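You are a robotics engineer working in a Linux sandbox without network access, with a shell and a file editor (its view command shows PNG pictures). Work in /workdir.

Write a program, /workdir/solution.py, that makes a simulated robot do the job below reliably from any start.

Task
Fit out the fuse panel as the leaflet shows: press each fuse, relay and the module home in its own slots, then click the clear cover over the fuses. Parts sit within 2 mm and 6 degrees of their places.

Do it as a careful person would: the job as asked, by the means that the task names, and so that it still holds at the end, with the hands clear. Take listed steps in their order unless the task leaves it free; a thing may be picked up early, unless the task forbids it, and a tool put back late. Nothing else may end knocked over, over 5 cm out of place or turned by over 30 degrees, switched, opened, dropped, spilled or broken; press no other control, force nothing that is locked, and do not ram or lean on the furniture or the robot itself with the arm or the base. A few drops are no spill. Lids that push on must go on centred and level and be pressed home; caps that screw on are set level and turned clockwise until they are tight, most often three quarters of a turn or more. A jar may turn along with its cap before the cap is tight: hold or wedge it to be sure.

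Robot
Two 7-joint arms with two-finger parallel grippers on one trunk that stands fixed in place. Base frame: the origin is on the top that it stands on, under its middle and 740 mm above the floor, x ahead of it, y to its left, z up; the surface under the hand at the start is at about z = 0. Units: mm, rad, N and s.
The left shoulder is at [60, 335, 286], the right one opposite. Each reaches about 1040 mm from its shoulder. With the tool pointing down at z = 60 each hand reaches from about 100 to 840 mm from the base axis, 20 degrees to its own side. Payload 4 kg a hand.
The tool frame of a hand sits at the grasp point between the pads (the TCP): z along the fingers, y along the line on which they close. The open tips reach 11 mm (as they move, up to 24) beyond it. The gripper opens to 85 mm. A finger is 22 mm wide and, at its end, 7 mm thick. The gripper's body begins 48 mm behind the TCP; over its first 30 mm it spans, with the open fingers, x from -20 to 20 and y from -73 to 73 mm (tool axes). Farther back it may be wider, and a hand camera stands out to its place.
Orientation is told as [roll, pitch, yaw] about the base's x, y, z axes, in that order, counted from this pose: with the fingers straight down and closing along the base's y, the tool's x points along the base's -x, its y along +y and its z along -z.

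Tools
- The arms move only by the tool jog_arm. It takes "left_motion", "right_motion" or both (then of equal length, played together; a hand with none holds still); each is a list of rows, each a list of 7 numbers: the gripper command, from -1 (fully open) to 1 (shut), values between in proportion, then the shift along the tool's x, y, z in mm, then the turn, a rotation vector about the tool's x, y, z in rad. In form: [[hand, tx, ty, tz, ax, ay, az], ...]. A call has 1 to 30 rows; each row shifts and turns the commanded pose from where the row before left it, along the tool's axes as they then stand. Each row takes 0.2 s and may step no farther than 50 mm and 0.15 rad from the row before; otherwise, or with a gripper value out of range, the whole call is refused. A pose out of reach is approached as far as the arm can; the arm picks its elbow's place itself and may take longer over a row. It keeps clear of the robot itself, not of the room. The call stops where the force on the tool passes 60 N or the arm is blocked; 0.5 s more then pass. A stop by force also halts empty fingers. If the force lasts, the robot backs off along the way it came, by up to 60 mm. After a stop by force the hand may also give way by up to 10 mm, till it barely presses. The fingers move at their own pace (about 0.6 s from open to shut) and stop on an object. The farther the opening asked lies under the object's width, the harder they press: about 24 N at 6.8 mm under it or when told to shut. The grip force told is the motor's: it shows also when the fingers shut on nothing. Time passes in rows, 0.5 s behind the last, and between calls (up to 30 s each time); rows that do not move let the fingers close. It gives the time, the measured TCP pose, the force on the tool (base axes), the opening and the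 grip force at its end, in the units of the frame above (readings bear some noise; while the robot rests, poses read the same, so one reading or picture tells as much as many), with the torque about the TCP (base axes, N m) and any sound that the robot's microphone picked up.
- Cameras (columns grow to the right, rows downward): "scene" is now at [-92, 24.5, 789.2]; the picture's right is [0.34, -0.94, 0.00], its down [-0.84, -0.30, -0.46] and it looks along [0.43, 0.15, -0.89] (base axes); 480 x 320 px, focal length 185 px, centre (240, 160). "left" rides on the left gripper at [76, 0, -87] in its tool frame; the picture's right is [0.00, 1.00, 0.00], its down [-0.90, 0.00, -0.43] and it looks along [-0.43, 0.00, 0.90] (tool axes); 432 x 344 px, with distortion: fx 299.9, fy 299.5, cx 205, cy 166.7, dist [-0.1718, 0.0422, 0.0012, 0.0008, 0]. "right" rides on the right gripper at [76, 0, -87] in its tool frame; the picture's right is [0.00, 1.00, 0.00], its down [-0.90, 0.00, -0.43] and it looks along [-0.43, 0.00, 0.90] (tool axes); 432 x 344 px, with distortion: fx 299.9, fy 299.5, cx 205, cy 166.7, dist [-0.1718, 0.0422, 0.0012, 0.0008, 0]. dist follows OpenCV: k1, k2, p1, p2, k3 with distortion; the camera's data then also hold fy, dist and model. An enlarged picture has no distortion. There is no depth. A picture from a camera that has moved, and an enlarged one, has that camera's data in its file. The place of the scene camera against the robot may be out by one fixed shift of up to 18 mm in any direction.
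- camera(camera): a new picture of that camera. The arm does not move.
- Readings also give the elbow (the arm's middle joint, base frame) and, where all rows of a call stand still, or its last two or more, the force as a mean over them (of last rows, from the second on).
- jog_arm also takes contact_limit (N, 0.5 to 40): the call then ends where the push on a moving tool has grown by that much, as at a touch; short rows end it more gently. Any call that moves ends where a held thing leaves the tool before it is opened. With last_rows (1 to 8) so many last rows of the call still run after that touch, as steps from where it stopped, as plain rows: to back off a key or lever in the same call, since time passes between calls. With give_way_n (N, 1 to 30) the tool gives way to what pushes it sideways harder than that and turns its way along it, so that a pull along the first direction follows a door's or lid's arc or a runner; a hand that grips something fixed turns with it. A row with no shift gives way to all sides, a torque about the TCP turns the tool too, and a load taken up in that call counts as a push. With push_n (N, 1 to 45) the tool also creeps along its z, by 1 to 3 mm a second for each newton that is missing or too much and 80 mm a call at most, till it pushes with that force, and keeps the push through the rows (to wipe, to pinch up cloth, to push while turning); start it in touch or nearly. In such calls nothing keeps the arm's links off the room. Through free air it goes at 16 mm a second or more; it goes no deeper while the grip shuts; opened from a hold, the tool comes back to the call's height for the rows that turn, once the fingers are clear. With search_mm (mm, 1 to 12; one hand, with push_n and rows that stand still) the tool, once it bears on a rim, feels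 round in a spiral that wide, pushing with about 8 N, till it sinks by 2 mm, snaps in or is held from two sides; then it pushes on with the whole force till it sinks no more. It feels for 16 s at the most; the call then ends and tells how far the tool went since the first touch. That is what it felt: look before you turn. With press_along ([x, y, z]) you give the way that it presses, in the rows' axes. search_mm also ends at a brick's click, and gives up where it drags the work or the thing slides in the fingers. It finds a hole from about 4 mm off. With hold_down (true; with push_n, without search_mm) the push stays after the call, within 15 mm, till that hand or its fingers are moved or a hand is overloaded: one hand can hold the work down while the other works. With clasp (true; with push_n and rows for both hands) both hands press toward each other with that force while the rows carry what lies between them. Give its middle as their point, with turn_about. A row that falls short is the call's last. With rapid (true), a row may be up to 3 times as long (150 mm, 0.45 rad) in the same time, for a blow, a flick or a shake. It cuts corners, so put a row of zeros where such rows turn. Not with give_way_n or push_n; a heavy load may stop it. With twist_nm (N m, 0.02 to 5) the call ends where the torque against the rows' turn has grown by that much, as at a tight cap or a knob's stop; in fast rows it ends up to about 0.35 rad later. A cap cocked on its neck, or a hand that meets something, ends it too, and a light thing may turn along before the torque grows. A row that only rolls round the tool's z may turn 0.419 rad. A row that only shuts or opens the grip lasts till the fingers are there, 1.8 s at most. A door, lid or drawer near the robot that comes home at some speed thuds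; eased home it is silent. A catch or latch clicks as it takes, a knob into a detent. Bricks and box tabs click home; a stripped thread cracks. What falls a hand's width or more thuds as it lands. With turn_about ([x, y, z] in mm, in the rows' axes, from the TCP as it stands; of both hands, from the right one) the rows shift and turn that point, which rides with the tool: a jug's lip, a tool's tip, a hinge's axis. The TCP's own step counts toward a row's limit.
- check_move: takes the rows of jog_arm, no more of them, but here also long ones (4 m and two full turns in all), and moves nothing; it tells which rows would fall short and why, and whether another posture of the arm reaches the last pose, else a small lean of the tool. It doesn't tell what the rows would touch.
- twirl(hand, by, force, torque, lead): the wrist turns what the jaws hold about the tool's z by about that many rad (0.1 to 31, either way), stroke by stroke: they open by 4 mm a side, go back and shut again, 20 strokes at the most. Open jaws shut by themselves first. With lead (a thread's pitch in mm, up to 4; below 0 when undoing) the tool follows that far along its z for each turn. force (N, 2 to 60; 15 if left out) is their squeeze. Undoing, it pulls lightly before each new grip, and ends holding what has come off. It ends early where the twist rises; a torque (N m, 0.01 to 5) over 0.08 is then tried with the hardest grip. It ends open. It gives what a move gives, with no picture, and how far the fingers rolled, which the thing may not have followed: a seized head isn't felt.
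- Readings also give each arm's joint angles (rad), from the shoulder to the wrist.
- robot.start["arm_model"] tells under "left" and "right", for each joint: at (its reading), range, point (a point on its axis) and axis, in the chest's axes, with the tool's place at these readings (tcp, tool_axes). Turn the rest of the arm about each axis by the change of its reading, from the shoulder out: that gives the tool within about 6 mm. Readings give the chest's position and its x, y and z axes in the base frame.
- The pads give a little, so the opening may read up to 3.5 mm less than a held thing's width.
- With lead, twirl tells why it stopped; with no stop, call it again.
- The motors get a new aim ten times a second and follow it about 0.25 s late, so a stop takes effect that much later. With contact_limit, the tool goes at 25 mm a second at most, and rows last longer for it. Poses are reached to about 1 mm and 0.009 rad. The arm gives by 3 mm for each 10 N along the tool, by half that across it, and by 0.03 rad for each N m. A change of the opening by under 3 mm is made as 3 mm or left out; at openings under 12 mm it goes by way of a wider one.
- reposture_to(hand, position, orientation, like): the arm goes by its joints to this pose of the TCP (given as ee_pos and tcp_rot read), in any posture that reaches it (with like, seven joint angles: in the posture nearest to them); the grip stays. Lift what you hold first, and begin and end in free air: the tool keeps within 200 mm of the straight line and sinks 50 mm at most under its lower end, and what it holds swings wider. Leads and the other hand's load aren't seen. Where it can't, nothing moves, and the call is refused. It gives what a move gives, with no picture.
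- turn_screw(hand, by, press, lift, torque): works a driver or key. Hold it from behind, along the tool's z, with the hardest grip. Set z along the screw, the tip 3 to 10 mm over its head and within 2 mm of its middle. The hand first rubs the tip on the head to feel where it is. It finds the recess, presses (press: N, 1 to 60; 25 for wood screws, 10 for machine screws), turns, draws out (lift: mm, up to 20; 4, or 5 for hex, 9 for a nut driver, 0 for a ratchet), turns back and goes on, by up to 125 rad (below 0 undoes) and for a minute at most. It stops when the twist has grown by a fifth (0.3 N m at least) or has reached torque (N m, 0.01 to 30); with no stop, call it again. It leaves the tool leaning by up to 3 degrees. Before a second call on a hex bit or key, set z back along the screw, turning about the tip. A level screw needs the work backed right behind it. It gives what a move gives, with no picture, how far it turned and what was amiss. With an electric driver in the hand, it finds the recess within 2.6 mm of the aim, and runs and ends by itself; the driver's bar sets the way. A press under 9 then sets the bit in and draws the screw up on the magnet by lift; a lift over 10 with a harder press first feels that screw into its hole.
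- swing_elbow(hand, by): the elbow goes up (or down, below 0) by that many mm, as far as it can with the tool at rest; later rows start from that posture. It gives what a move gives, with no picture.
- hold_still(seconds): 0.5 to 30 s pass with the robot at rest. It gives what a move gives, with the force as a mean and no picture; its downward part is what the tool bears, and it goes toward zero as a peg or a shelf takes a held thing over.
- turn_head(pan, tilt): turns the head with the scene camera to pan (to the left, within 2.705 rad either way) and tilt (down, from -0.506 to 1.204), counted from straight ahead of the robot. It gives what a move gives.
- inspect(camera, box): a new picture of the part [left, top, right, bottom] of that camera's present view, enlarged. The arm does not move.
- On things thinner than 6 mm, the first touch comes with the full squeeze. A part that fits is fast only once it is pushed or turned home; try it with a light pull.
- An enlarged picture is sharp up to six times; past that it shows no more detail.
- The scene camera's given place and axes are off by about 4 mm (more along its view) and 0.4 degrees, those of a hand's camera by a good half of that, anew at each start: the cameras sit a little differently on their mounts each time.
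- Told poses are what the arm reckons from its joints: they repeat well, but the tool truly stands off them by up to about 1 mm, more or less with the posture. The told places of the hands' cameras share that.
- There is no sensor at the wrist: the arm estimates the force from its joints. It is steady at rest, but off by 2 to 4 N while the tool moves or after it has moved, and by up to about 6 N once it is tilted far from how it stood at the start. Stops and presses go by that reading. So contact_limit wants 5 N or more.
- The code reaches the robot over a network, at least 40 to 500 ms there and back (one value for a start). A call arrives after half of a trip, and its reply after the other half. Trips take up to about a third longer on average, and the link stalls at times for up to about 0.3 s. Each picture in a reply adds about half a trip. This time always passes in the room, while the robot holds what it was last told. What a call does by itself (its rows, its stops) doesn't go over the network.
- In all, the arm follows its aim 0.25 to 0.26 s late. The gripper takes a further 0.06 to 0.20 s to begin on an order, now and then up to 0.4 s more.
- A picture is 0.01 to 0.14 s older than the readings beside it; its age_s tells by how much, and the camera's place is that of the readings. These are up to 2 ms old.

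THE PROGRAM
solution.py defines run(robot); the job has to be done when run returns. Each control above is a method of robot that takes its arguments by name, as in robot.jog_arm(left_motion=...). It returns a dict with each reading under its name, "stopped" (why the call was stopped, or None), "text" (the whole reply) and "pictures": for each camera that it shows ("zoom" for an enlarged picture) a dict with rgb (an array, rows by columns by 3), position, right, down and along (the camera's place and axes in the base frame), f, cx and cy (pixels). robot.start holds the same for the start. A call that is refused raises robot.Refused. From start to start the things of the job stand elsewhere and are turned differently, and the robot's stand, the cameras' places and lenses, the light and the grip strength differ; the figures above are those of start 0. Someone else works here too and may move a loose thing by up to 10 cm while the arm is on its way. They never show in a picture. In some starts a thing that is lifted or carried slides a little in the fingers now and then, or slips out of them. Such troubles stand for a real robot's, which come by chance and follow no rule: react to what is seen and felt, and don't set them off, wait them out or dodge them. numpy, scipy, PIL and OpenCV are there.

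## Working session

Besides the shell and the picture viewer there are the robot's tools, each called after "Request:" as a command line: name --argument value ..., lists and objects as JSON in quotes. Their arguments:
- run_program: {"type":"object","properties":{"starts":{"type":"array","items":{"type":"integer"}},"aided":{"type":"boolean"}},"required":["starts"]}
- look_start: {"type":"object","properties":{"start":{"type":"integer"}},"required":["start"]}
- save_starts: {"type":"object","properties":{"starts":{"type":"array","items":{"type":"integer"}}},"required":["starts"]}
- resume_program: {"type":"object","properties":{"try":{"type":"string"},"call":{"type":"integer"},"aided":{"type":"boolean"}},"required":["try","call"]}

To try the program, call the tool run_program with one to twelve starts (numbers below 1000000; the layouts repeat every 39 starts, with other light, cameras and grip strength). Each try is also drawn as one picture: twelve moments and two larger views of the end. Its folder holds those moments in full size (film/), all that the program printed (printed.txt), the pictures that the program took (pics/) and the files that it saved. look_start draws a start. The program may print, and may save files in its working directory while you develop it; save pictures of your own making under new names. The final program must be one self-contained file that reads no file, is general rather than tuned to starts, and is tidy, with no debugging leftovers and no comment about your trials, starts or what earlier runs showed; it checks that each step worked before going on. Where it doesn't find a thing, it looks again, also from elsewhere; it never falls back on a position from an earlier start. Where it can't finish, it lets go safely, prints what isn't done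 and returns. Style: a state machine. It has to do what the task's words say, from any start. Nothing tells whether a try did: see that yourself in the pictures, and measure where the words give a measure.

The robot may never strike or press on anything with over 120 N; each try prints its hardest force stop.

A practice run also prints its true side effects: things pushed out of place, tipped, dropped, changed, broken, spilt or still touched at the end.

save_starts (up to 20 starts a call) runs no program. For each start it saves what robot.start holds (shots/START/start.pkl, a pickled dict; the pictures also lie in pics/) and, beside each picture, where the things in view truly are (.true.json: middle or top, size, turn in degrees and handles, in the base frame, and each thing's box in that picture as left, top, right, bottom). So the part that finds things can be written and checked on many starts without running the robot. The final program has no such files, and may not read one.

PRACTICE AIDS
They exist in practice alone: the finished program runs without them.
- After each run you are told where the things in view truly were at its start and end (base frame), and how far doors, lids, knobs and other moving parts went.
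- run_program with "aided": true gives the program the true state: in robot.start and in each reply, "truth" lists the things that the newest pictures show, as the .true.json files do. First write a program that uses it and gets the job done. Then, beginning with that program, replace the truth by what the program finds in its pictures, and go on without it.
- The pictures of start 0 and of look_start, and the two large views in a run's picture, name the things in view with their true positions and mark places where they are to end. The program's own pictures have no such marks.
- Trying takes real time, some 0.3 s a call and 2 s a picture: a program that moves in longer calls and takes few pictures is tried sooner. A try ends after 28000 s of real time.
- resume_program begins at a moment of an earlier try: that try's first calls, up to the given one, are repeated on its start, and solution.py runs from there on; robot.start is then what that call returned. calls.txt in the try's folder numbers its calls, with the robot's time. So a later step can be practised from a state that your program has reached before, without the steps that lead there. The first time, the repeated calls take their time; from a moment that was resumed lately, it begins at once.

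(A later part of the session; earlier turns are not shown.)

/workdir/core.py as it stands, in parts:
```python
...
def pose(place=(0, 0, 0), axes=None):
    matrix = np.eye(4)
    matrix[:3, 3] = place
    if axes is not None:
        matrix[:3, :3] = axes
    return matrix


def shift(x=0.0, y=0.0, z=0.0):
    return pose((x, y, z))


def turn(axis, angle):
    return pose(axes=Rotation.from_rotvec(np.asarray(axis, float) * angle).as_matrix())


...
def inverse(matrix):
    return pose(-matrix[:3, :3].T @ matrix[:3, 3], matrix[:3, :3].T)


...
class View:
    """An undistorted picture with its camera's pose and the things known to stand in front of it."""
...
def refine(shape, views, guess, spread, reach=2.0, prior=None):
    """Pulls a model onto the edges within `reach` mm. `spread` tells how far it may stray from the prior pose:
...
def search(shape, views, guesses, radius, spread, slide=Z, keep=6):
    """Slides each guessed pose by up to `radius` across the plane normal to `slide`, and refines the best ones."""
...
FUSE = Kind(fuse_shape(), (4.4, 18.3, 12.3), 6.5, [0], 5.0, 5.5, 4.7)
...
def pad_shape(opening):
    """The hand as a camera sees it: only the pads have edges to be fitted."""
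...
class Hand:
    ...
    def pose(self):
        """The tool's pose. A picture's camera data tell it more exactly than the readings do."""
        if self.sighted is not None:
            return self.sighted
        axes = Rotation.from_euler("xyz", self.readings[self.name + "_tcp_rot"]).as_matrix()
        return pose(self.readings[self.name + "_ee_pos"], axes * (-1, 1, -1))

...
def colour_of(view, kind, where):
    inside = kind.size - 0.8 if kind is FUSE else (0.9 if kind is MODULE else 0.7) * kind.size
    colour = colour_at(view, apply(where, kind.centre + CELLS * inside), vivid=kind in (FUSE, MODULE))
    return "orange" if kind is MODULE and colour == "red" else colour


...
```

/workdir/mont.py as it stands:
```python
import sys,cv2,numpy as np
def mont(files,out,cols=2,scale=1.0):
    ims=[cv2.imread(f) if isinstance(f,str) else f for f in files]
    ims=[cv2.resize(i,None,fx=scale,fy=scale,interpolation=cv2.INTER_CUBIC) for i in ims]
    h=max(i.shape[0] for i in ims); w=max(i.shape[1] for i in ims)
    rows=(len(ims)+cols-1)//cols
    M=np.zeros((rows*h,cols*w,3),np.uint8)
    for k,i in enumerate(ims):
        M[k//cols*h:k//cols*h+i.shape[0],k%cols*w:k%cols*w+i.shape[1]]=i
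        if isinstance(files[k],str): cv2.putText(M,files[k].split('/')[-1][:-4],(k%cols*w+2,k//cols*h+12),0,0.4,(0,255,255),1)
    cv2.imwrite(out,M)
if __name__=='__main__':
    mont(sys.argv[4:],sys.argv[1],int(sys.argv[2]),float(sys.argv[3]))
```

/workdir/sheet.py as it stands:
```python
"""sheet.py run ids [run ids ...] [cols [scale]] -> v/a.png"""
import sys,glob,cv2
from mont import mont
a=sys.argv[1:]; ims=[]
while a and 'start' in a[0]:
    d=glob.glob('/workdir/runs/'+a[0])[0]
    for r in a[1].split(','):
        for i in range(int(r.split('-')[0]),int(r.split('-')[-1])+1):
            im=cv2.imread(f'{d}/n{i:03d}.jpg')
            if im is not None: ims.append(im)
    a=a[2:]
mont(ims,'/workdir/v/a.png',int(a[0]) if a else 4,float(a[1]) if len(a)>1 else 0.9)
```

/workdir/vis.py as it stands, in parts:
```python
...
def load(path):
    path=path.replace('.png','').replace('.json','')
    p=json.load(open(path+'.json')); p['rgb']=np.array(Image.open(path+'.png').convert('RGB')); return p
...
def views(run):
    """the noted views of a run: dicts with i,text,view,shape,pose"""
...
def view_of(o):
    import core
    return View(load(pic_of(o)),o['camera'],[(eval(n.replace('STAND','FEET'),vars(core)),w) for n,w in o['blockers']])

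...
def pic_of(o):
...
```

```bash
cd /workdir && python - <<'EOF'
import glob,re,numpy as np
for d in sorted(glob.glob('runs/04[78]_start*')+glob.glob('runs/053_start*')):
    L=open(d+'/log.txt').read().split('\n'); out={'left':[],'right':[]}; low=0;n=0
    for i,l in enumerate(L):
        m=re.search(r'taker pads #\d+ s=([\d.]+) k=\S+ \[(.*)\]',l)
        if m:
            s=float(m[1]); v=[float(x) for x in m[2].split()[:2]]; n+=1; low+=s<0.55
            nxt=L[i+1]; giver_holds='giver pads' in nxt
            h=re.search(r'held (left|right)',L[i+2] if giver_holds else nxt)
            if h and s>0.6:
                cam=h[1] if giver_holds else {'left':'right','right':'left'}[h[1]]
                out[cam].append(v)
    print(d[5:],f'low {low}/{n}',*[f'{k}: {np.median(v,0).round(1)} max {np.abs(v).max(0).round(1)}' if v else f'{k}: -' for k,v in out.items()])
EOF
sed -n 110,250p src/50_hand.py | grep -n "def locate" -A75 | cut -d- -f2- | head -90
```

```text
047_start120 low 4/26 left: [-0.1  0.1] max [0.6 0.2] right: [0.9 0. ] max [1.  0.1]
047_start128 low 5/26 left: [-0.7 -0.2] max [0.9 0.4] right: [1.6 0.1] max [1.6 0.1]
047_start130 low 4/24 left: [ 0.4 -0.1] max [0.8 0.4] right: [0.6 0. ] max [0.6 0. ]
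047_start132 low 6/24 left: [-0.6 -0.6] max [1.4 0.9] right: [ 1.2 -0.7] max [1.5 0.9]
047_start137 low 5/25 left: [ 0.3 -0.4] max [0.4 0.6] right: [ 0.2 -0.4] max [0.5 0.5]
047_start138 low 14/29 left: - right: [ 1.9 -0.1] max [2.2 0.2]
047_start142 low 5/27 left: [-1.4 -1.4] max [1.9 1.5] right: [ 1.6 -1.3] max [1.8 1.4]
047_start169 low 6/38 left: [ 1.  -0.7] max [1.4 0.9] right: [-0.2 -0.6] max [0.3 1. ]
048_start156 low 5/23 left: [ 0.9 -0.8] max [1.  0.9] right: [-0.5 -0.7] max [0.8 0.8]
048_start157 low 5/22 left: [ 0.5 -0.3] max [0.7 0.4] right: [-0.2 -0.3] max [0.4 0.3]
048_start158 low 5/23 left: [ 1.1 -0.9] max [1.3 1.1] right: [-0.7 -0.3] max [0.7 0.3]
048_start160 low 3/23 left: [ 1.  -0.6] max [1.4 0.8] right: [-0.5 -0.5] max [0.7 0.6]
048_start161 low 4/27 left: [-0.4 -0.9] max [0.8 1. ] right: [ 0.7 -0.8] max [1. 1.]
048_start162 low 4/25 left: [-0. -0.] max [0.4 0.8] right: [ 0.3 -0.4] max [0.3 0.4]
048_start163 low 5/25 left: - right: [ 0.4 -0.4] max [0.8 0.6]
048_start164 low 5/24 left: [ 0.4 -0.3] max [0.5 0.5] right: [ 0.2 -0. ] max [0.3 0.3]
048_start165 low 5/24 left: [ 0.8 -0.2] max [1.2 0.4] right: [-0.2 -0.1] max [0.2 0.1]
048_start166 low 6/31 left: [-0.5 -0.4] max [0.8 0.4] right: [ 1.  -0.1] max [1.  0.3]
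048_start167 low 5/23 left: [-1.1 -0.2] max [1.4 0.4] right: [ 1.4 -0.3] max [1.4 0.3]
048_start177 low 4/23 left: - right: [-0.3  0. ] max [0.8 0.4]
053_start107 low 4/23 left: [0.6 0.1] max [0.8 0.2] right: [-0.  0.] max [0.5 0.7]
053_start110 low 5/23 left: [-0.2 -0.1] max [0.5 0.4] right: [ 1.1 -0.1] max [1.4 0.5]
053_start202 low 3/22 left: - right: [0.9 0.1] max [1.1 0.7]
053_start212 low 5/23 left: [ 1.1 -0.6] max [1.3 0.7] right: [-0.8 -0.4] max [1.  0.6]
053_start68 low 5/23 left: [ 0.4 -0.6] max [0.6 1. ] right: [ 0.2 -0.3] max [0.5 0.5]
053_start69 low 32/47 left: [-3.8  0.5] max [4.1 0.8] right: -
053_start70 low 5/23 left: [ 1.1 -0.2] max [1.4 0.4] right: [-1.  -0.1] max [1.1 0.3]
053_start71 low 4/23 left: [ 0.3 -0.7] max [0.9 0.8] right: [ 0.4 -0.4] max [0.8 0.8]
053_start73 low 4/23 left: [ 0.4 -0.5] max [0.4 0.5] right: [ 0.  -0.5] max [0.4 0.6]
053_start74 low 4/23 left: [ 0.3 -0.6] max [0.5 0.9] right: [ 0.1 -0.8] max [0.5 0.9]
053_start76 low 5/24 left: [ 0.3 -0.4] max [0.8 0.8] right: [ 0.  -0.2] max [0.2 0.3]
053_start77 low 4/25 left: [ 0.8 -0.4] max [1.1 0.4] right: [ 0.1 -0.3] max [0.5 0.4]
85:    def locate(self):
        """Learns the tool's exact pose from the data that come with a picture."""
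        self.picture((0, 0, 0), 20)

    def look(self, point, radius, blockers=()):
        """A view of a ball round a point, in the base frame."""
        picture = self.picture(apply(inverse(self.pose), point), radius)
        return View(picture, self.pose @ self.mount, [(self.looks, self.pose), *blockers])

    def look_in_hand(self, point, radius):
        """The same in the tool's frame."""
        return View(self.picture(point, radius), self.mount, [(self.looks, np.eye(4))])

    def calibrate(self):
        """Finds how the camera really sits on the gripper from pictures of the finger pads."""
        count = 0
        for opening in (60, 45, 85):
            self.grip(opening)
            view = View(self.picture((6, 0, 4), opening / 2 + 10), self.mount)
            guesses = [pose(self.mount[:3, 2] * depth) for depth in (-6, -3, 0, 3, 6)]
            fit = search(self.looks, [view], guesses, 2 if count else 8,
                         (4, 4, 4, 0.001, 0.001, 0.003), slide=self.mount[:3, 2])[0]
            if fit.score > 0.55:
                count += 1
                self.mount = turn(rotvec(fit.pose), -1 / count) @ pose(-fit.pose[:3, 3] / count) @ self.mount
        return count > 1


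def told_camera(picture):
    return frame(picture["position"], picture["right"], picture["along"])


def enlarged(robot, camera, middle, half_height):
    size = np.array(robot.start["pictures"][camera]["rgb"].shape[1::-1])
    half = size / size[1] * np.clip(half_height, size[1] / 12, size[1] / 2)
    middle = np.clip(middle, half, size - half)
    box = [int(round(edge)) for edge in np.r_[middle - half, middle + half]]
    return robot.inspect(camera=camera, box=box)["pictures"]["zoom"]


def subdivided(poses, pace):
    """The poses with enough others between them that each step makes a row."""
    steps = [poses[0]]
    for end in poses[1:]:
        start = steps[-1]
        twist, way = rotvec(start[:3, :3].T @ end[:3, :3]), end[:3, 3] - start[:3, 3]
        count = int(np.ceil(max(length(way) / pace, length(twist) / 0.145) - 1e-4))
        steps += [pose(way * k / count) @ start @ turn(twist, k / count) for k in range(1, count + 1)]
    return steps if len(steps) > 1 else steps * 2


def rows_through(poses):
    steps = [inverse(start) @ end for start, end in zip(poses, poses[1:])]
    return [np.r_[step[:3, 3], rotvec(step)] for step in steps]
```

```bash
cd /workdir && grep "\] panel #\|grasp\|=====" runs/053_start69/log.txt | cut -c1-110 | sed -n 1,26p; grep "found no way" -B6 -A3 runs/053_start69/log.txt | cut -c1-140; sed -n 110,190p src/50_hand.py
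```

```text
[22] panel #2 s=0.78 k=0.79 [273.6  137.3    0.36  -0.05  -0.01  -0.14]
[94] ===== red fuse (LAMP 10)
[97] grasp left offer 1 18.3 30.3 0.32
[128] panel #45 s=0.83 k=0.74 [ 2.74  0.19 -0.07  0.09 -0.03 -0.28]
[131] panel #47 s=0.75 k=0.60 [-0.15 -0.25 -0.07 -0.   -0.    0.03]
[143] ===== orange fuse (DIAL 5)
[147] grasp left fetch 6.27 18.3 30.3 0.61
[169] ===== orange fuse (DIAL 5)
[170] grasp left offer 1 18.3 30.3 0.28
[200] panel #61 s=0.80 k=0.72 [ 0.55  0.39  0.26  0.01 -0.02 -0.11]
[203] panel #63 s=0.75 k=0.64 [ 0.23 -0.22  0.17  0.03  0.01 -0.02]
[215] ===== green fuse (MAIN 30)
[216] grasp right offer 1 18.3 30.3 0.4
[246] panel #73 s=0.81 k=0.73 [-3.26  1.06  0.08 -0.06  0.09  0.43]
[249] panel #75 s=0.77 k=0.66 [ 0.    0.1  -0.17 -0.01 -0.01  0.02]
[284] ===== green fuse (MAIN 30)
[285] grasp left offer 1 18.3 30.3 0.4
[315] panel #93 s=0.81 k=0.74 [ 3.18 -1.3  -0.19  0.   -0.12 -0.39]
[318] panel #95 s=0.81 k=0.71 [ 0.04  0.13 -0.04  0.03  0.   -0.05]
[330] ===== yellow fuse (FAN 20)
[333] grasp left offer 1 18.3 30.3 0.4
[363] panel #105 s=0.77 k=0.68 [-0.03  0.56  0.43  0.07  0.18  0.22]
[366] panel #107 s=0.71 k=0.35 [ 0.    0.2  -0.14  0.   -0.02  0.03]
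[378] ===== blue fuse (IGN 15)
[383] grasp left offer 1 18.3 30.3 0.36
[413] panel #117 s=0.75 k=0.71 [-0.69 -0.81 -0.21 -0.08  0.02 -0.15]
[1356] -- look_round
[1360] FOUND flasher grey [216.     0.07  71.  ] p=0.24 [397. 129.  15.] #372 s=0.80 k=0.85 [ 406.92  142.58   14.18  -48.02 -105.76  114.4 
[1360] -- choose
[1360] ===== flasher relay
[1360] -- approach
[1362] untwist right [-1.81  0.53 -1.66  1.62 -2.62 -1.57  2.58]
[1362] SETBACK flasher relay approach it found no way there; nothing moved
[1362] -- recover
[1362] -- choose
[1362] ===== flasher relay
--
[1390] untwisted [-1.19  0.1  -0.49  1.63  0.05  1.42  0.01]
[1390] -- plug
[1391] unreached 145 [ 311.39   68.19  102.65  -19.05 -178.45   -0.14]
[1392] unreached 215 [ 311.39   68.19  102.65  -19.05 -178.45   -0.14]
[1393] unreached 320 [ 311.39   68.19  102.65  -19.05 -178.45   -0.14]
[1395] untwist right [-1.7   0.78 -1.91  1.62 -2.4  -1.77  2.29]
[1395] SETBACK flasher relay plug it found no way there; nothing moved
[1395] -- recover
[1396] -- put_down
[1403] -- look_round
            if self.snapped:
                break
        self.jog(rows_through([aim, self.pose]))

    def bearings(self, tool):
        """A pose told as the wrist's distance and heading from the shoulder, the TCP's height, the turn of the
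        wrist and the lean of the tool. Paths that are straight in these keep the joints within their ranges."""
        wrist = apply(tool, -WRIST_LENGTH * Z) - self.shoulder
        lean = unit(np.cross(-Z, tool[:3, 2])) * np.arccos(np.clip(-tool[2, 2], -1, 1))
        roll = wrap(heading_of((turn(lean, -1) @ tool)[:3, 0]) - heading_of(wrist))
        return np.r_[length(wrist[:2]), heading_of(wrist), tool[2, 3], roll, lean]

    def pose_at(self, bearings):
        distance, heading, height, roll = bearings[:4]
        tool = turn(bearings[4:], 1) @ pointing_down((0, 0, 0), heading + roll)
        place = self.shoulder + distance * toward(heading) + WRIST_LENGTH * tool[:3, 2]
        return pose((place[0], place[1], height)) @ tool

    def route(self, goal, height):
        """The poses of a way that rises to the height, swings round the shoulder and comes down to the goal."""
        start, end = self.bearings(self.pose), self.bearings(goal)
        wound = -self.side * self.joints[6]
        start[3] = wound + wrap(start[3] - wound)
        if abs(end[3] - start[3]) > PI and abs(end[3]) > 3.0:
            end[3] = start[3] + wrap(end[3] - start[3])
        for bearings in (start, end):
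            bearings[2] = max(bearings[2], height)
            rise = apply(self.pose_at(bearings), -WRIST_LENGTH * Z)[2] - self.shoulder[2]
            bearings[0] = min(bearings[0], np.sqrt(ARM_LENGTH ** 2 - rise ** 2))
        count = 1 + int(length((end - start) * (0.01, 4, 0, 1.5, 2, 2, 2)))
        return [self.pose_at(start + (end - start) * k / count) for k in range(count + 1)] + [goal]

    def travel(self, route):
        goal = route[-1]
        stopped = self.move(*route)
        if not stopped and not self.is_at(goal):
            stopped = self.move(goal)
        if stopped or not self.is_at(goal):
            raise Setback(f"the {self.name} hand did not get where it was sent ({stopped})")

    def untwist(self):
        """Brings the arm back to its usual posture, elbow up and wrist bent down, while the tool stays where it is."""
        if self.joints[5] < 0 or np.abs(wrap(self.joints[[2, 4]])).max() > 1.2:
            log("untwist", self.name, self.joints)
            start = self.robot.start[self.name + "_joint angles"]
            like = [float(angle) for angle in (self.joints[0], start[1], 0, start[3], 0, start[5], 0)]
            self.readings.update(self.robot.reposture_to(
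                hand=self.name, position=list(self.readings[self.name + "_ee_pos"]),
                orientation=list(self.readings[self.name + "_tcp_rot"]), like=like))
            self.sighted = None
            log("untwisted", self.joints)

    def is_at(self, goal):
        distance, angle = apart(self.pose, goal)
        return distance < 4 and angle < 0.04

    def spans(self, tool, margin=0.0):
        """Whether the arm's length suits a pose."""
        return 250 + margin < length(apply(tool, -WRIST_LENGTH * Z) - self.shoulder) < ARM_LENGTH - margin

    def strain(self, tool):
        """How near a pose takes the arm to being stretched out or folded up (0 to 1)."""
        return abs(length(apply(tool, -WRIST_LENGTH * Z) - self.shoulder) - 470) / 250

    def reaches(self, route):
        """Whether the arm can go through these poses."""
        try:
            rows = rows_through([self.pose, *route])
            return "fall short" not in self.robot.check_move(**self.motion(rows))["text"]
        except self.robot.Refused:
            return False

    def picture(self, point, radius):
        """An enlarged picture of a ball round a point that is given in the tool's frame."""
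        local = apply(inverse(self.mount), point)
        slope = local[:2] / max(local[2], 1)
        spread = min(slope @ slope, 2.0)
        bend = self.lens.get("dist", (0, 0))
        middle = (self.lens["cx"], self.lens["cy"]) + self.lens["f"] * slope * (
            1 + bend[0] * spread + bend[1] * spread ** 2)
        picture = enlarged(self.robot, self.name, middle, self.lens["f"] * radius / max(local[2], 1))
```

```bash
cd /workdir && sed -n '/def views/,$p' vis.py; sed -n '/def note/,/^def [a-mo-z]\|^class/p' devlog.py | head -40; grep -n "^def refine" -A42 src/30_fit.py
```

```text
def views(run):
    """the noted views of a run: dicts with i,text,view,shape,pose"""
    import core,glob
    d=glob.glob('/workdir/runs/'+run)[0]; f=open(d+'/views.pkl','rb'); out=[]
    while True:
        try: out.append(pickle.load(f))
        except EOFError: break
    for o in out: o['dir']=d
    return out
def view_of(o):
    import core
    return View(load(pic_of(o)),o['camera'],[(eval(n.replace('STAND','FEET'),vars(core)),w) for n,w in o['blockers']])

_TH={}
def pic_of(o):
    import glob,os
    d=o['dir']; th=lambda f: cv2.resize(cv2.imread(f),(27,21),interpolation=cv2.INTER_AREA)[2:].astype(np.int16)
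    if d not in _TH:
        c=d+'/thumbs.pkl'
        if not os.path.exists(c):
            F=sorted(glob.glob(d+'/pics/*zoom.png')); pickle.dump((F,np.array([th(f) for f in F])),open(c,'wb'))
        _TH[d]=pickle.load(open(c,'rb'))
    F,T=_TH[d]; return F[np.abs(T-th(f"{d}/n{o['i']:03d}.jpg")).mean((1,2,3)).argmin()]
def note(text,fit,view,shape,ref=None):
    log(text,f'#{len(SH)} s={fit.score:.2f} k={fit.key_score:.2f}',vec(fit.pose) if ref is None else vec(core.inverse(ref)@fit.pose))
    n=[n for n,r in PICS if r is view.rgb]
    pickle.dump(dict(i=len(SH),text=text,pic=n[0] if n else None,camera=view.camera,blockers=[(name_of(b),w) for b,w in view.blockers],shape=name_of(shape),pose=fit.pose),DUMP); DUMP.flush()
    SH.append(overlay(view,[(shape,fit.pose)],1.0,f'{len(SH)} {text} {fit.score:.2f}'))
    cv2.imwrite(f'n{len(SH)-1:03d}.jpg',SH[-1],[1,88]); SH[-1]=None
def name_of(b):
    for k,v in vars(core).items():
        if v is b: return k
        if isinstance(v,core.Kind) and v.shape is b: return k+'.shape'
    return 'hand_shape(%.1f)'%max(0,2*np.abs(b.corners[:,1]).min())
def show(view,items,text=''):
106:def refine(shape, views, guess, spread, reach=2.0, prior=None):
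107-    """Pulls a model onto the edges within `reach` mm. `spread` tells how far it may stray from the prior pose:
108-    three shifts and three turns, along the axes of the views' frame."""
109-    prior = guess if prior is None else prior
110-    leeway = np.diag(np.asarray(spread, float) ** 2)
111-    leeway[3:, 3:] += shape.rolling ** 2 * np.outer(guess[:3, 2], guess[:3, 2])
112-    where, stiffness = guess, np.linalg.inv(leeway)
113-    for span in (reach, reach, reach / 2, reach / 4, 0.0):
114-        matches = []
115-        for view in views:
116-            points, pixels, normals, weights, _ = view.edges_of(shape, where)
117-            if len(points) < 4:
118-                continue
119-            size = view.pixel_size(points).mean()
120-            pixel_span = max(span / size, 0.35 / size, 2.5)
121-            offsets, strengths = view.find_edges(pixels, normals, pixel_span)
122-            targets = pixels + offsets[:, None] * normals
123-            planes = np.column_stack([normals, -((targets - view.centre) * normals).sum(1) / view.focal])
124-            weights = weights * strengths * min(1, 40 / weights.sum()) / max(0.1, 0.5 * size) ** 2
125-            matches.append((apply(inverse(where), points), unit(planes) @ view.camera[:3, :3].T,
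126-                            np.tile(view.eye, (len(points), 1)), weights, np.full(len(points), pixel_span * size)))
127-        if not matches:
128-            break
129-        local, planes, eyes, weights, spans = (np.concatenate(column) for column in zip(*matches))
130-        for tightness in (0.6, 0.4, 0.3):
131-            points, pivot = apply(where, local), apply(where, shape.middle)
132-            misses = ((points - eyes) * planes).sum(1)
133-            trust = weights / (1 + (misses / (tightness * spans)) ** 2) ** 2
134-            slopes = np.hstack([planes, np.cross(points - pivot, planes)])
135-            strayed = np.r_[pivot - apply(prior, shape.middle), rotvec(where[:3, :3] @ prior[:3, :3].T)]
136-            step = -np.linalg.solve(slopes.T * trust @ slopes + stiffness,
137-                                    slopes.T @ (trust * misses) + stiffness @ strayed)
138-            where = pose(pivot + step[:3]) @ turn(step[3:], 1) @ pose(-pivot) @ where
139-    return Fit(shape, views, where)
140-
141-
142-def edge_maps(view, shrink, border):
143-    """Edge strength in eight directions, on a smaller copy of the picture with an empty border."""
144-    small = cv2.resize(view.blurred(1.2), None, fx=shrink, fy=shrink, interpolation=cv2.INTER_AREA)
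145-    by_x, by_y = (cv2.Sobel(small, cv2.CV_32F, i, 1 - i) / 8 for i in (1, 0))
146-    xx, xy, yy = (by_x * by_x).sum(2), (by_x * by_y).sum(2), (by_y * by_y).sum(2)
147-    maps = []
148-    for angle in np.arange(8) * PI / 8:
```

```bash
cd /workdir && cat > t9.py <<'EOF'
import sys,re,itertools,numpy as np,core,vis
from core import *
from multiprocessing import Pool
def one(a):
    o,delta=a
    view=vis.view_of(o); shape=pad_shape(float(re.search(r'\(([\d.]+)\)',o['shape'])[1])) if '(' in o['shape'] else None
    nom=o['pose']@inverse(pose(delta[:3])@turn(np.radians(delta[3:]),1))
    out=[]
    for xs in ((-2.2,0,2.2),(-4.4,4.4)):
        f=max((refine(shape,[view],shift(x,y)@nom,(1.5,1.5,.02,.001,.001,.002),2.0,nom) for x in xs for y in np.arange(-5,6)*.8),key=lambda f:f.score)
        f2=refine(shape,[view],f.pose,(1.5,1.5,.02,.001,.001,.002),1.0)
        out.append((round(f.score,2),(inverse(nom)@f.pose)[:2,3].round(1)))
    return o['i'],out
for run in sys.argv[1:]:
    log=open(f'runs/{run}/log.txt').read()
    jobs=[]
    V=vis.views(run); vis.pic_of(V[0])
    for o in V:
        if o['text']=='taker pads':
            m=re.search(rf"taker pads #{o['i']} s=([\d.]+) k=\S+ \[(.*)\]",log)
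            if float(m[1])<0.58: jobs.append((o,np.array([float(x) for x in m[2].split()])))
    with Pool(8) as p: R=p.map(one,jobs[:14])
    print(run); [print('  ',i,*[f'{s:.2f} {v}' for s,v in r]) for i,r in R]
EOF
nproc; timeout 550 python t9.py 053_start69 053_start70 053_start76 047_start138 2>&1 | tail -45
```

```text
2
053_start69
   54 0.49 [-1.4  0.3] 0.80 [-4.   0.3]
   66 0.49 [3.7 0.7] 0.77 [4.6 0.7]
   69 0.41 [1.9 0.4] 0.67 [5.4 0.4]
   77 0.48 [2.  0.4] 0.65 [5.1 0.4]
   86 0.54 [-1.3  0.2] 0.81 [-4.   0.2]
   98 0.48 [-2.1  0.3] 0.83 [-3.8  0.3]
   110 0.49 [-1.4  0.1] 0.83 [-4.1  0.1]
   128 0.57 [-1.2  0.3] 0.85 [-3.8  0.3]
   140 0.35 [-1.4  1.9] 0.35 [-1.1  1.9]
   143 0.49 [-1.1  0.4] 0.66 [-4.3  0.4]
   151 0.49 [-0.8 -0.7] 0.66 [-4.  -0.7]
   159 0.46 [-0.8  0.4] 0.66 [-4.   0.4]
   172 0.38 [0.7 1.4] 0.37 [-0.9  1.4]
   175 0.45 [-1.   0.8] 0.60 [-4.3  0.8]
053_start70
   124 0.30 [-1.1 -0. ] 0.25 [3.1 0.2]
   136 0.46 [-0.9  0.5] 0.45 [-0.7  0.5]
   150 0.39 [-1.2 -0.1] 0.13 [-2.9  0.1]
   162 0.13 [ 2.2 -1.1] 0.05 [ 4.4 -1. ]
   174 0.22 [-0.  -0.5] 0.10 [-0.2 -1.1]
053_start76
   114 0.22 [0.7 0. ] 0.15 [ 4.4 -0. ]
   126 0.06 [2.2 0.7] 0.20 [-4.4  0.7]
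   138 0.30 [-0.3 -0.3] 0.21 [2.6 1.6]
   158 0.28 [-0.  -0.3] 0.07 [ 4.4 -0.4]
   170 0.41 [ 2. -0.] 0.40 [ 2. -0.]
047_start138
   100 0.85 [ 2.4 -0. ] 0.85 [ 2.4 -0. ]
   126 0.51 [2.1 0.3] 0.25 [3.8 0.1]
   129 0.85 [ 2.1 -0.4] 0.37 [ 3.3 -0.4]
   137 0.86 [ 2.2 -0.3] 0.86 [ 2.2 -0.3]
   152 0.44 [2.  0.2] 0.16 [3.8 0. ]
   155 0.87 [ 2.2 -0.2] 0.35 [ 4.7 -0.2]
   164 0.44 [2.3 0.2] 0.16 [4.  0.1]
   167 0.88 [ 2.2 -0.3] 0.37 [ 4.3 -0.3]
   175 0.84 [ 2.  -0.3] 0.40 [ 5.7 -0.3]
   185 0.25 [2.2 0.3] 0.11 [4.4 0.7]
   188 0.86 [ 2.2 -0.3] 0.86 [ 2.2 -0.3]
   205 0.00 [ 2.2 -2.4] 0.00 [ 4.4 -2.4]
   217 0.30 [2.3 0. ] 0.41 [3.9 0. ]
   228 0.75 [2.3 0.4] 0.75 [2.3 0.4]
```

```bash
cd /workdir && grep -c "untwisted" runs/0{4[0-9],53}_start*/log.txt | grep -v ":0" | tr '\n' ' '; echo; grep -l "found no way" runs/*/log.txt; grep -h "untwist " runs/0{4[0-9],53}_start*/log.txt | cut -c1-90 | head -20; python sheet.py 053_start73 63,66,68,77,121,126 3 1.0; grep "^\[2[3-9][0-9]\]\|^\[3[0-2][0-9]\]" runs/053_start73/log.txt | grep -v "\-\- \| no " | cut -c1-130 | head -30
```

```text
runs/040_start24/log.txt:3 runs/040_start60/log.txt:3 runs/040_start62/log.txt:4 runs/040_start63/log.txt:2 runs/040_start64/log.txt:1 runs/040_start65/log.txt:8 runs/040_start66/log.txt:2 runs/040_start67/log.txt:4 runs/042_start100/log.txt:3 runs/042_start104/log.txt:1 runs/042_start24/log.txt:2 runs/042_start51/log.txt:10 runs/042_start53/log.txt:1 runs/042_start65/log.txt:4 runs/043_start117/log.txt:4 runs/043_start118/log.txt:4 runs/043_start119/log.txt:3 runs/043_start120/log.txt:3 runs/043_start121/log.txt:2 runs/043_start122/log.txt:4 runs/043_start123/log.txt:3 runs/043_start124/log.txt:6 runs/043_start125/log.txt:5 runs/043_start126/log.txt:3 runs/043_start127/log.txt:3 runs/043_start128/log.txt:4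 runs/046_start129/log.txt:6 runs/046_start130/log.txt:2 runs/046_start131/log.txt:1 runs/046_start132/log.txt:2 runs/046_start133/log.txt:2 runs/046_start134/log.txt:2 runs/046_start135/log.txt:4 runs/046_start136/log.txt:3 runs/046_start137/log.txt:4 runs/046_start138/log.txt:7 runs/046_start140/log.txt:3 runs/046_start142/log.txt:3 runs/047_start120/log.txt:3 runs/047_start128/log.txt:4 runs/047_start130/log.txt:2 runs/047_start132/log.txt:3 runs/047_start137/log.txt:3 runs/047_start138/log.txt:5 runs/047_start142/log.txt:2 runs/047_start169/log.txt:4 runs/048_start156/log.txt:1 runs/048_start157/log.txt:4 runs/048_start158/log.txt:2 runs/048_start160/log.txt:3 runs/048_start161/log.txt:3 runs/048_start162/log.txt:2 runs/048_start163/log.txt:7 runs/048_start164/log.txt:3 runs/048_start165/log.txt:5 runs/048_start166/log.txt:4 runs/048_start167/log.txt:2 runs/048_start177/log.txt:5 runs/053_start107/log.txt:1 runs/053_start202/log.txt:3 runs/053_start212/log.txt:3 runs/053_start68/log.txt:2 runs/053_start69/log.txt:12 runs/053_start70/log.txt:1 runs/053_start73/log.txt:3 runs/053_start74/log.txt:3 runs/053_start76/log.txt:3 runs/053_start77/log.txt:1 
runs/030_start49/log.txt
runs/053_start69/log.txt
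[582] untwist left [-2.87 -0.25 -1.8   1.63 -0.24  1.46  0.4 ]
[811] untwist left [-2.81 -0.36 -1.58  1.63 -0.37  1.51  0.55]
[1135] untwist right [ 0.34  0.13  1.26  1.68 -0.13  1.43  0.24]
[464] untwist right [-1.76  0.27 -1.28  1.62  0.26  1.45 -0.24]
[702] untwist right [-1.82  0.49 -1.62  1.62  0.49  1.54 -0.5 ]
[880] untwist left [ 0.4   0.15  1.34  1.67 -0.14  1.43  0.26]
[151] untwist right [ 0.32  0.11  1.22  1.68 -0.11  1.42  0.22]
[482] untwist right [ 0.46  0.25  1.55  1.68 -0.25  1.46  0.41]
[663] untwist right [ 0.34  0.13  1.26  1.68 -0.13  1.42  0.24]
[776] untwist right [ 0.45  0.15  1.4   1.69 -0.15  1.42  0.28]
[224] untwist right [ 0.47  0.28  1.58  1.68 -0.28  1.47  0.44]
[323] untwist right [ 0.36  0.12  1.28  1.69 -0.12  1.42  0.23]
[371] untwist right [ 0.34  0.13  1.26  1.68 -0.13  1.42  0.24]
[569] untwist left [-2.84 -0.32 -1.66  1.63 -0.33  1.49  0.5 ]
[580] untwist left [-1.76  0.24 -1.24  1.63  0.23  1.44 -0.2 ]
[838] untwist right [-1.76  0.23 -1.23  1.62  0.22  1.44 -0.19]
[1569] untwist right [-1.83  0.49 -1.63  1.62  0.49  1.56 -0.52]
[1664] untwist right [-1.82  0.47 -1.6   1.62  0.47  1.54 -0.5 ]
[1845] untwist right [-1.8   0.55 -1.68  1.62  0.55  1.58 -0.59]
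[1867] untwist left [ 0.47  0.21  1.49  1.68 -0.22  1.45  0.35]
[235] ===== green fuse (MAIN 30)
[236] grasp left drag 9.5 0 0.0 0.0
[239] above #57 s=0.66 k=0.00 [  2.55  11.12  -2.92   5.07 -15.38  -1.46]
[247] ===== green fuse (MAIN 30)
[248] grasp left drag 9.5 0 0.0 0.0
[251] above #62 s=0.64 k=0.00 [ 10.06  15.18  10.83 -96.48  -5.88 145.41]
[257] ===== green fuse (MAIN 30)
[258] grasp left drag 9.5 0 0.0 0.0
[261] above #65 s=0.64 k=0.00 [-1.52 -1.21 -0.4   0.02  0.4  -0.89]
[264] drag [ 5.74 13.86  0.  ]
[271] FOUND fuse green [130.98   0.6  137.  ] p=0.82 [204. 435.   7.] #66 s=0.69 k=0.71 [204.66 428.48   6.58 -88.36  44.33  53.76
[276] ===== green fuse (MAIN 30)
[277] grasp left drag 9.5 0 0.0 0.0
[280] above #72 s=0.68 k=0.00 [ -2.74 -23.94  24.68 103.54 -27.08 -34.98]
[287] ===== green fuse (MAIN 30)
[288] grasp left drag 9.5 0 0.0 0.0
[291] above #76 s=0.65 k=0.00 [-0.4   0.37  0.07  0.4   2.3  -0.13]
[294] drag [ 0. 15.  0.]
[295]    > stopped in row 5 (left hand): the force on the tool changed by as much as was asked; the commanded pose now lies on the
[301] FOUND fuse green [132.     0.61 147.  ] p=0.87 [204. 435.   7.] #77 s=0.71 k=0.74 [204.54 428.24   6.46 -87.35  44.75  53.59
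[303] ===== green fuse (MAIN 30)
[304] grasp left drag 9.5 0 0.0 0.0
[307] above #80 s=0.62 k=0.00 [ -1.54 -38.54  21.77 -64.33 -64.82  51.81]
[314] ===== green fuse (MAIN 30)
[315] grasp left drag 9.5 0 0.0 0.0
[318] above #84 s=0.64 k=0.00 [ 1.65 -0.91 -0.35  0.08 -0.38  4.48]
[321] drag [ -0. -15.   0.]
[328] FOUND fuse green [132.41   0.65 134.  ] p=0.96 [204. 435.   7.] #85 s=0.72 k=0.68 [205.36 428.82   8.31 -86.75  44.12  53.14grep: warning: stray \ before -
```

View /workdir/v/a.png

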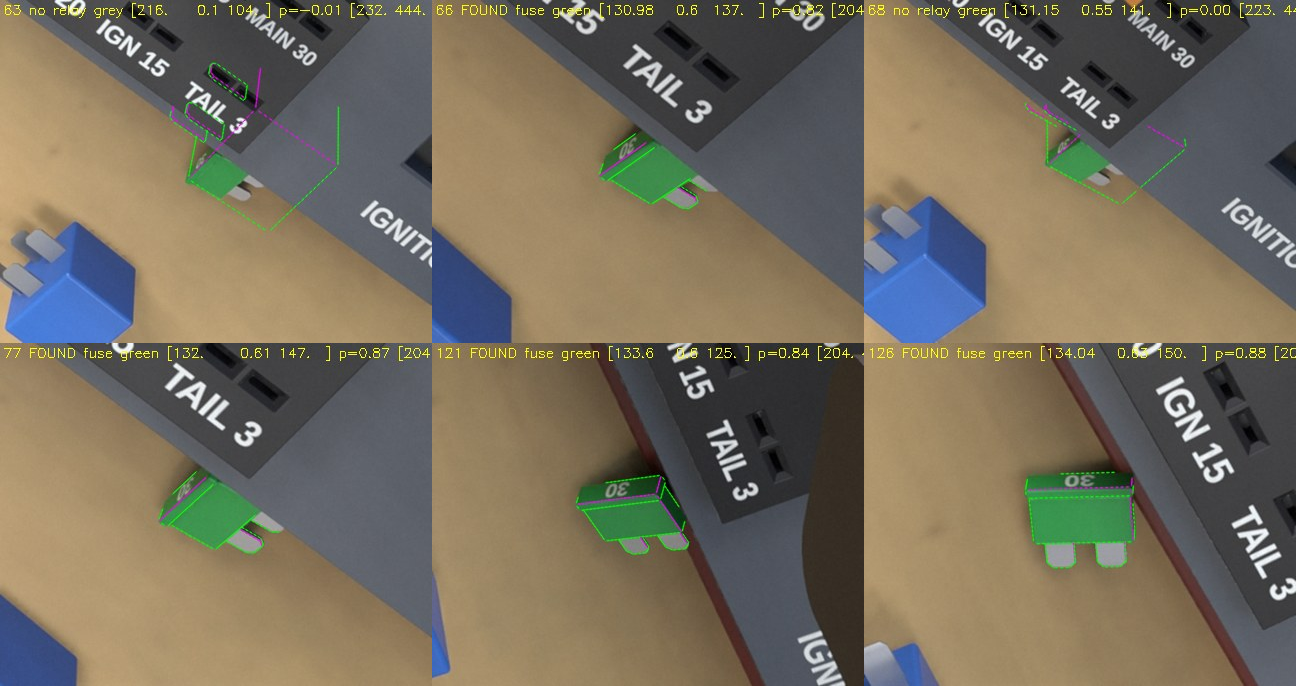

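```bash
cd /workdir && python sheet.py 053_start73 57,62,65,72,76,84 3 1.0; grep "^\[3[3-9][0-9]\]\|^\[4[0-4][0-9]\]" runs/053_start73/log.txt | grep  "grasp\|above\|drag \[\|=====" | cut -c1-100 | head -40; grep -n "^class Fit" -A32 src/30_fit.py
```

```text
[332] ===== green fuse (MAIN 30)
[333] grasp left drag 9.5 0 0.0 0.0
[336] above #90 s=0.70 k=0.00 [ -4.44 -22.01  25.5  102.01 -17.88 -23.09]
[343] ===== green fuse (MAIN 30)
[344] grasp left drag 9.6 0 0.0 0.0
[347] above #94 s=0.69 k=0.00 [  2.57  -0.38  -1.62  -5.43 -43.73   3.27]
[354] ===== green fuse (MAIN 30)
[355] grasp left drag 9.5 0 0.0 0.0
[358] above #98 s=0.73 k=0.00 [  1.46   7.33   4.08 -11.71  43.95   9.11]
[365] ===== green fuse (MAIN 30)
[366] grasp left drag 9.5 0 0.0 0.0
[369] above #102 s=0.72 k=0.00 [-0.58  2.57  0.88 -1.06  2.56 -0.55]
[372] drag [ 0. 30.  0.]
[384] ===== green fuse (MAIN 30)
[385] grasp left drag 9.5 0 0.0 0.0
[388] above #109 s=0.60 k=0.00 [ -6.67 -25.35  27.31 106.91 -14.26 -17.38]
[395] ===== green fuse (MAIN 30)
[396] grasp left drag 9.6 0 0.0 0.0
[399] above #113 s=0.76 k=0.00 [-17.25  11.89  16.08  -8.76 -41.47   4.57]
[405] ===== green fuse (MAIN 30)
[406] grasp left plug 0.75 4.4 16.4 0.24
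[409] above #116 s=0.48 k=0.43 [ -5.49 -12.   -31.75   9.81  18.79   1.25]
[416] ===== green fuse (MAIN 30)
[417] grasp left drag 9.6 0 0.0 0.0
[420] above #120 s=0.59 k=0.56 [ 0.39  6.91 -0.89 -0.29  1.29  0.04]
[423] drag [-42.1  101.63   0.  ]
[434] ===== green fuse (MAIN 30)
[435] grasp left drag 9.6 0 0.0 0.0
[438] above #125 s=0.83 k=0.86 [-0.01 -0.65 -0.95 -0.62  0.33 -1.37]
[441] drag [-34.44  83.15   0.  ]
87:class Fit:
88-    """A fitted pose, with the share of its edges that the pictures bear out: of all, of the contacts' and of those
89-    that run across the picture."""
90-
91-    def __init__(self, shape, views, where):
92-        self.pose = where
93-        rows = [np.zeros((4, 0))]
94-        for view in views:
95-            points, pixels, normals, weight, key = view.edges_of(shape, where)
96-            if len(points):
97-                slack = max(1.0, 0.22 / view.pixel_size(points).mean())
98-                offsets, strengths = view.find_edges(pixels, normals, 2 * slack)
99-                hits = strengths * np.exp(-0.5 * (offsets / slack) ** 2)
100-                rows.append([hits, weight, weight * key, weight * (np.abs(normals[:, 1]) > 0.8)])
101-        hits, *weights = np.hstack(rows)
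102-        self.score, self.key_score, self.cross_score = weights @ hits / (np.sum(weights, 1) + (3, 1, 1))
103-        self.merit = self.score + 0.5 * self.key_score
104-
105-
106-def refine(shape, views, guess, spread, reach=2.0, prior=None):
107-    """Pulls a model onto the edges within `reach` mm. `spread` tells how far it may stray from the prior pose:
108-    three shifts and three turns, along the axes of the views' frame."""
109-    prior = guess if prior is None else prior
110-    leeway = np.diag(np.asarray(spread, float) ** 2)
111-    leeway[3:, 3:] += shape.rolling ** 2 * np.outer(guess[:3, 2], guess[:3, 2])
112-    where, stiffness = guess, np.linalg.inv(leeway)
113-    for span in (reach, reach, reach / 2, reach / 4, 0.0):
114-        matches = []
115-        for view in views:
116-            points, pixels, normals, weights, _ = view.edges_of(shape, where)
117-            if len(points) < 4:
118-                continue
119-            size = view.pixel_size(points).mean()
```

View /workdir/v/a.png

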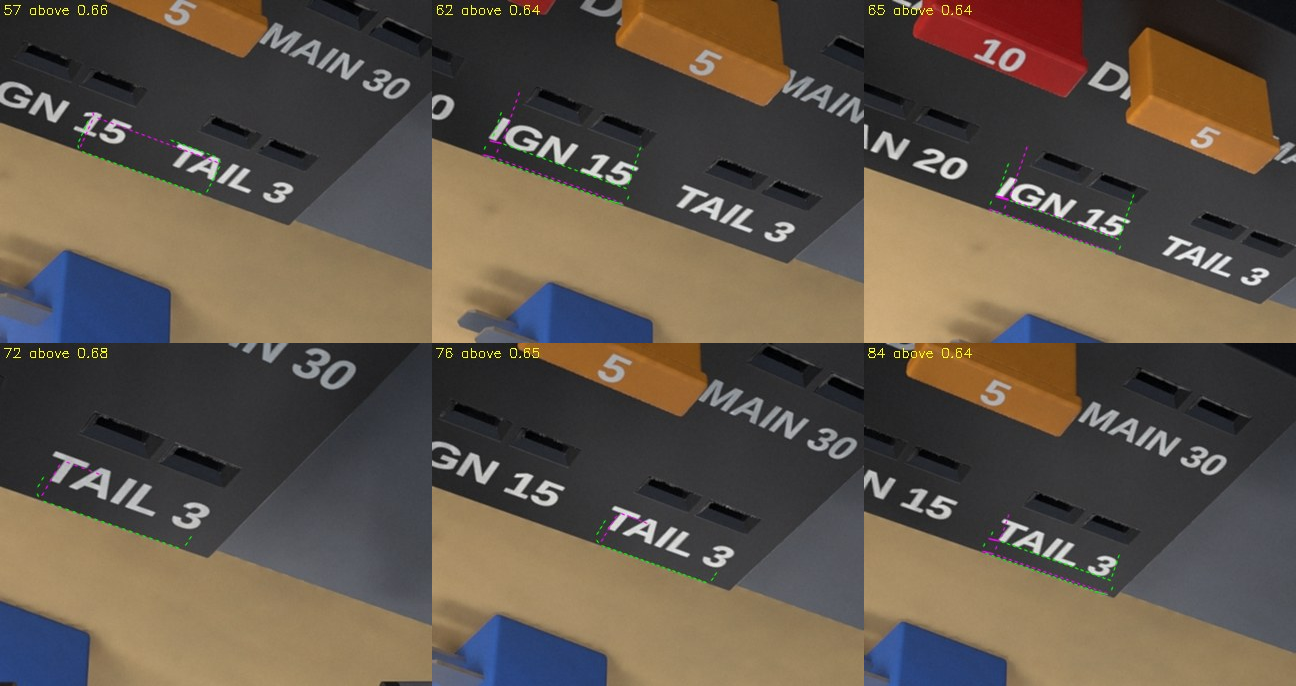

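```bash
cd /workdir && grep -n "^def colours_at" -A40 src/65_spot.py | cut -d- -f2- | head -48; grep -n "def hides" -A8 src/20_shape.py; grep -n "^CELLS" src/*.py; cat > t10.py <<'EOF'
import sys,re,glob,numpy as np,core,vis,collections
from core import *
from multiprocessing import Pool
def one(run):
    log=open(f'runs/{run}/log.txt').read(); out=[]
    for o in vis.views(run):
        if o['text']=='above' and o['shape']=='FUSE.shape':
            m=re.search(rf"above #{o['i']} s=([\d.]+) k=(\S+)",log); step=re.findall(r'===== (\w+)',log[:m.start()])[-1]
            v=View(vis.load(vis.pic_of(o)),o['camera']); c=colour_of(v,FUSE,o['pose'])
            out.append((run,o['i'],step,c,float(m[1]),float(m[2])))
    return out
runs=[d[5:] for d in glob.glob('runs/053_start*')+glob.glob('runs/048_start*')]
with Pool(2) as p: R=sum(p.map(one,runs),[])
print(len(R)); [print(r) for r in R if r[2]!=r[3] and r[4]>0.45]
EOF
timeout 560 python t10.py
```

```text
65:def colours_at(view, points):
    """The colours that the view shows at these points, and how vivid each is."""
    pixels = view.project(points[view.shows(points)]).round().astype(int)
    colours = view.rgb[pixels[:, 1], pixels[:, 0]].astype(float) if len(pixels) else np.zeros((1, 3))
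    return colours, np.ptp(colours, axis=1) / (colours.max(1) + 150)


def colour_at(view, points, vivid=False):
    """The name of the colour that the view shows at these points, or at the most vivid of them: glare washes out
    a fuse's upper face, but not its sides."""
    colours, vividness = colours_at(view, points)
    brightness = colours.max(1)
    if not brightness.any():
        return None
    if vivid:
        colours = colours[vividness >= np.percentile(vividness, 90)]
    else:
        colours = colours[brightness <= max(240, np.percentile(brightness, 20))]
    hue, saturation, value = cv2.cvtColor(np.median(colours, 0).astype(np.float32)[None, None], cv2.COLOR_RGB2HSV)[0, 0]
    LAST[:] = hue, saturation, value
    name = min(HUES, key=lambda name: abs(wrap(np.radians(hue - HUES[name]))))
    palest = 0.42 if name == "orange" else 0.2 if name == "yellow" and vivid else 0.3
    faintest = 0.06 if vivid else 0.15
    if saturation > palest and saturation * value / (value + 150) > faintest:
        return name
    return "white" if vivid and value > 205 else "grey"


def colour_of(view, kind, where):
    inside = kind.size - 0.8 if kind is FUSE else (0.9 if kind is MODULE else 0.7) * kind.size
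    colour = colour_at(view, apply(where, kind.centre + CELLS * inside), vivid=kind in (FUSE, MODULE))
    return "orange" if kind is MODULE and colour == "red" else colour


def standing_out(view, kind, where):
    """By how much a part's body differs more from nearly all that lies round it than it does in itself."""
    points = apply(where, kind.centre + CELLS * kind.size)
    pixels = view.project(points[view.shows(points)])
    if len(pixels) < 0.15 * len(points):
        return 0.0
    outside = cv2.fillConvexPoly(np.ones(view.rgb.shape[:2], np.uint8), cv2.convexHull(pixels.astype(np.int32)), 0)
88:    def hides(self, points, eye, margin=0.0):
89-        """Which points are hidden from the eye by the solids."""
90-        enter, leave = self.crossings(points, unit(eye - points), margin)
91-        return (np.minimum(leave, length(eye - points)[:, None]) - np.maximum(enter, 0) > 0.01).any(1)
92-
93-    def clearance(self, points):
94-        """About how far each point lies outside the solids (below 0: inside)."""
95-        heights = points @ self.planes[:, :3].T - self.planes[:, 3]
96-        return np.maximum.reduceat(heights, self.first_plane, axis=1).min(1)
src/65_spot.py:6:CELLS = np.array(list(itertools.product((np.arange(10) + 0.5) / 10 - 0.5, repeat=3)))
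300
('053_start73', 53, 'green', 'grey', 0.72, 0.0)
('053_start73', 57, 'green', 'grey', 0.66, 0.0)
('053_start73', 62, 'green', 'grey', 0.64, 0.0)
('053_start73', 65, 'green', 'grey', 0.64, 0.0)
('053_start73', 72, 'green', 'grey', 0.68, 0.0)
('053_start73', 76, 'green', 'grey', 0.65, 0.0)
('053_start73', 80, 'green', 'grey', 0.62, 0.0)
('053_start73', 84, 'green', 'grey', 0.64, 0.0)
('053_start73', 90, 'green', 'grey', 0.7, 0.0)
('053_start73', 94, 'green', 'grey', 0.69, 0.0)
('053_start73', 98, 'green', 'grey', 0.73, 0.0)
('053_start73', 102, 'green', 'grey', 0.72, 0.0)
('053_start73', 109, 'green', 'grey', 0.6, 0.0)
('053_start73', 113, 'green', 'grey', 0.76, 0.0)
('053_start73', 116, 'green', 'red', 0.48, 0.43)
('053_start73', 120, 'green', 'grey', 0.59, 0.56)
('053_start73', 133, 'green', 'grey', 0.66, 0.0)
('053_start73', 137, 'green', 'grey', 0.63, 0.0)
('053_start73', 141, 'green', 'grey', 0.58, 0.0)
```

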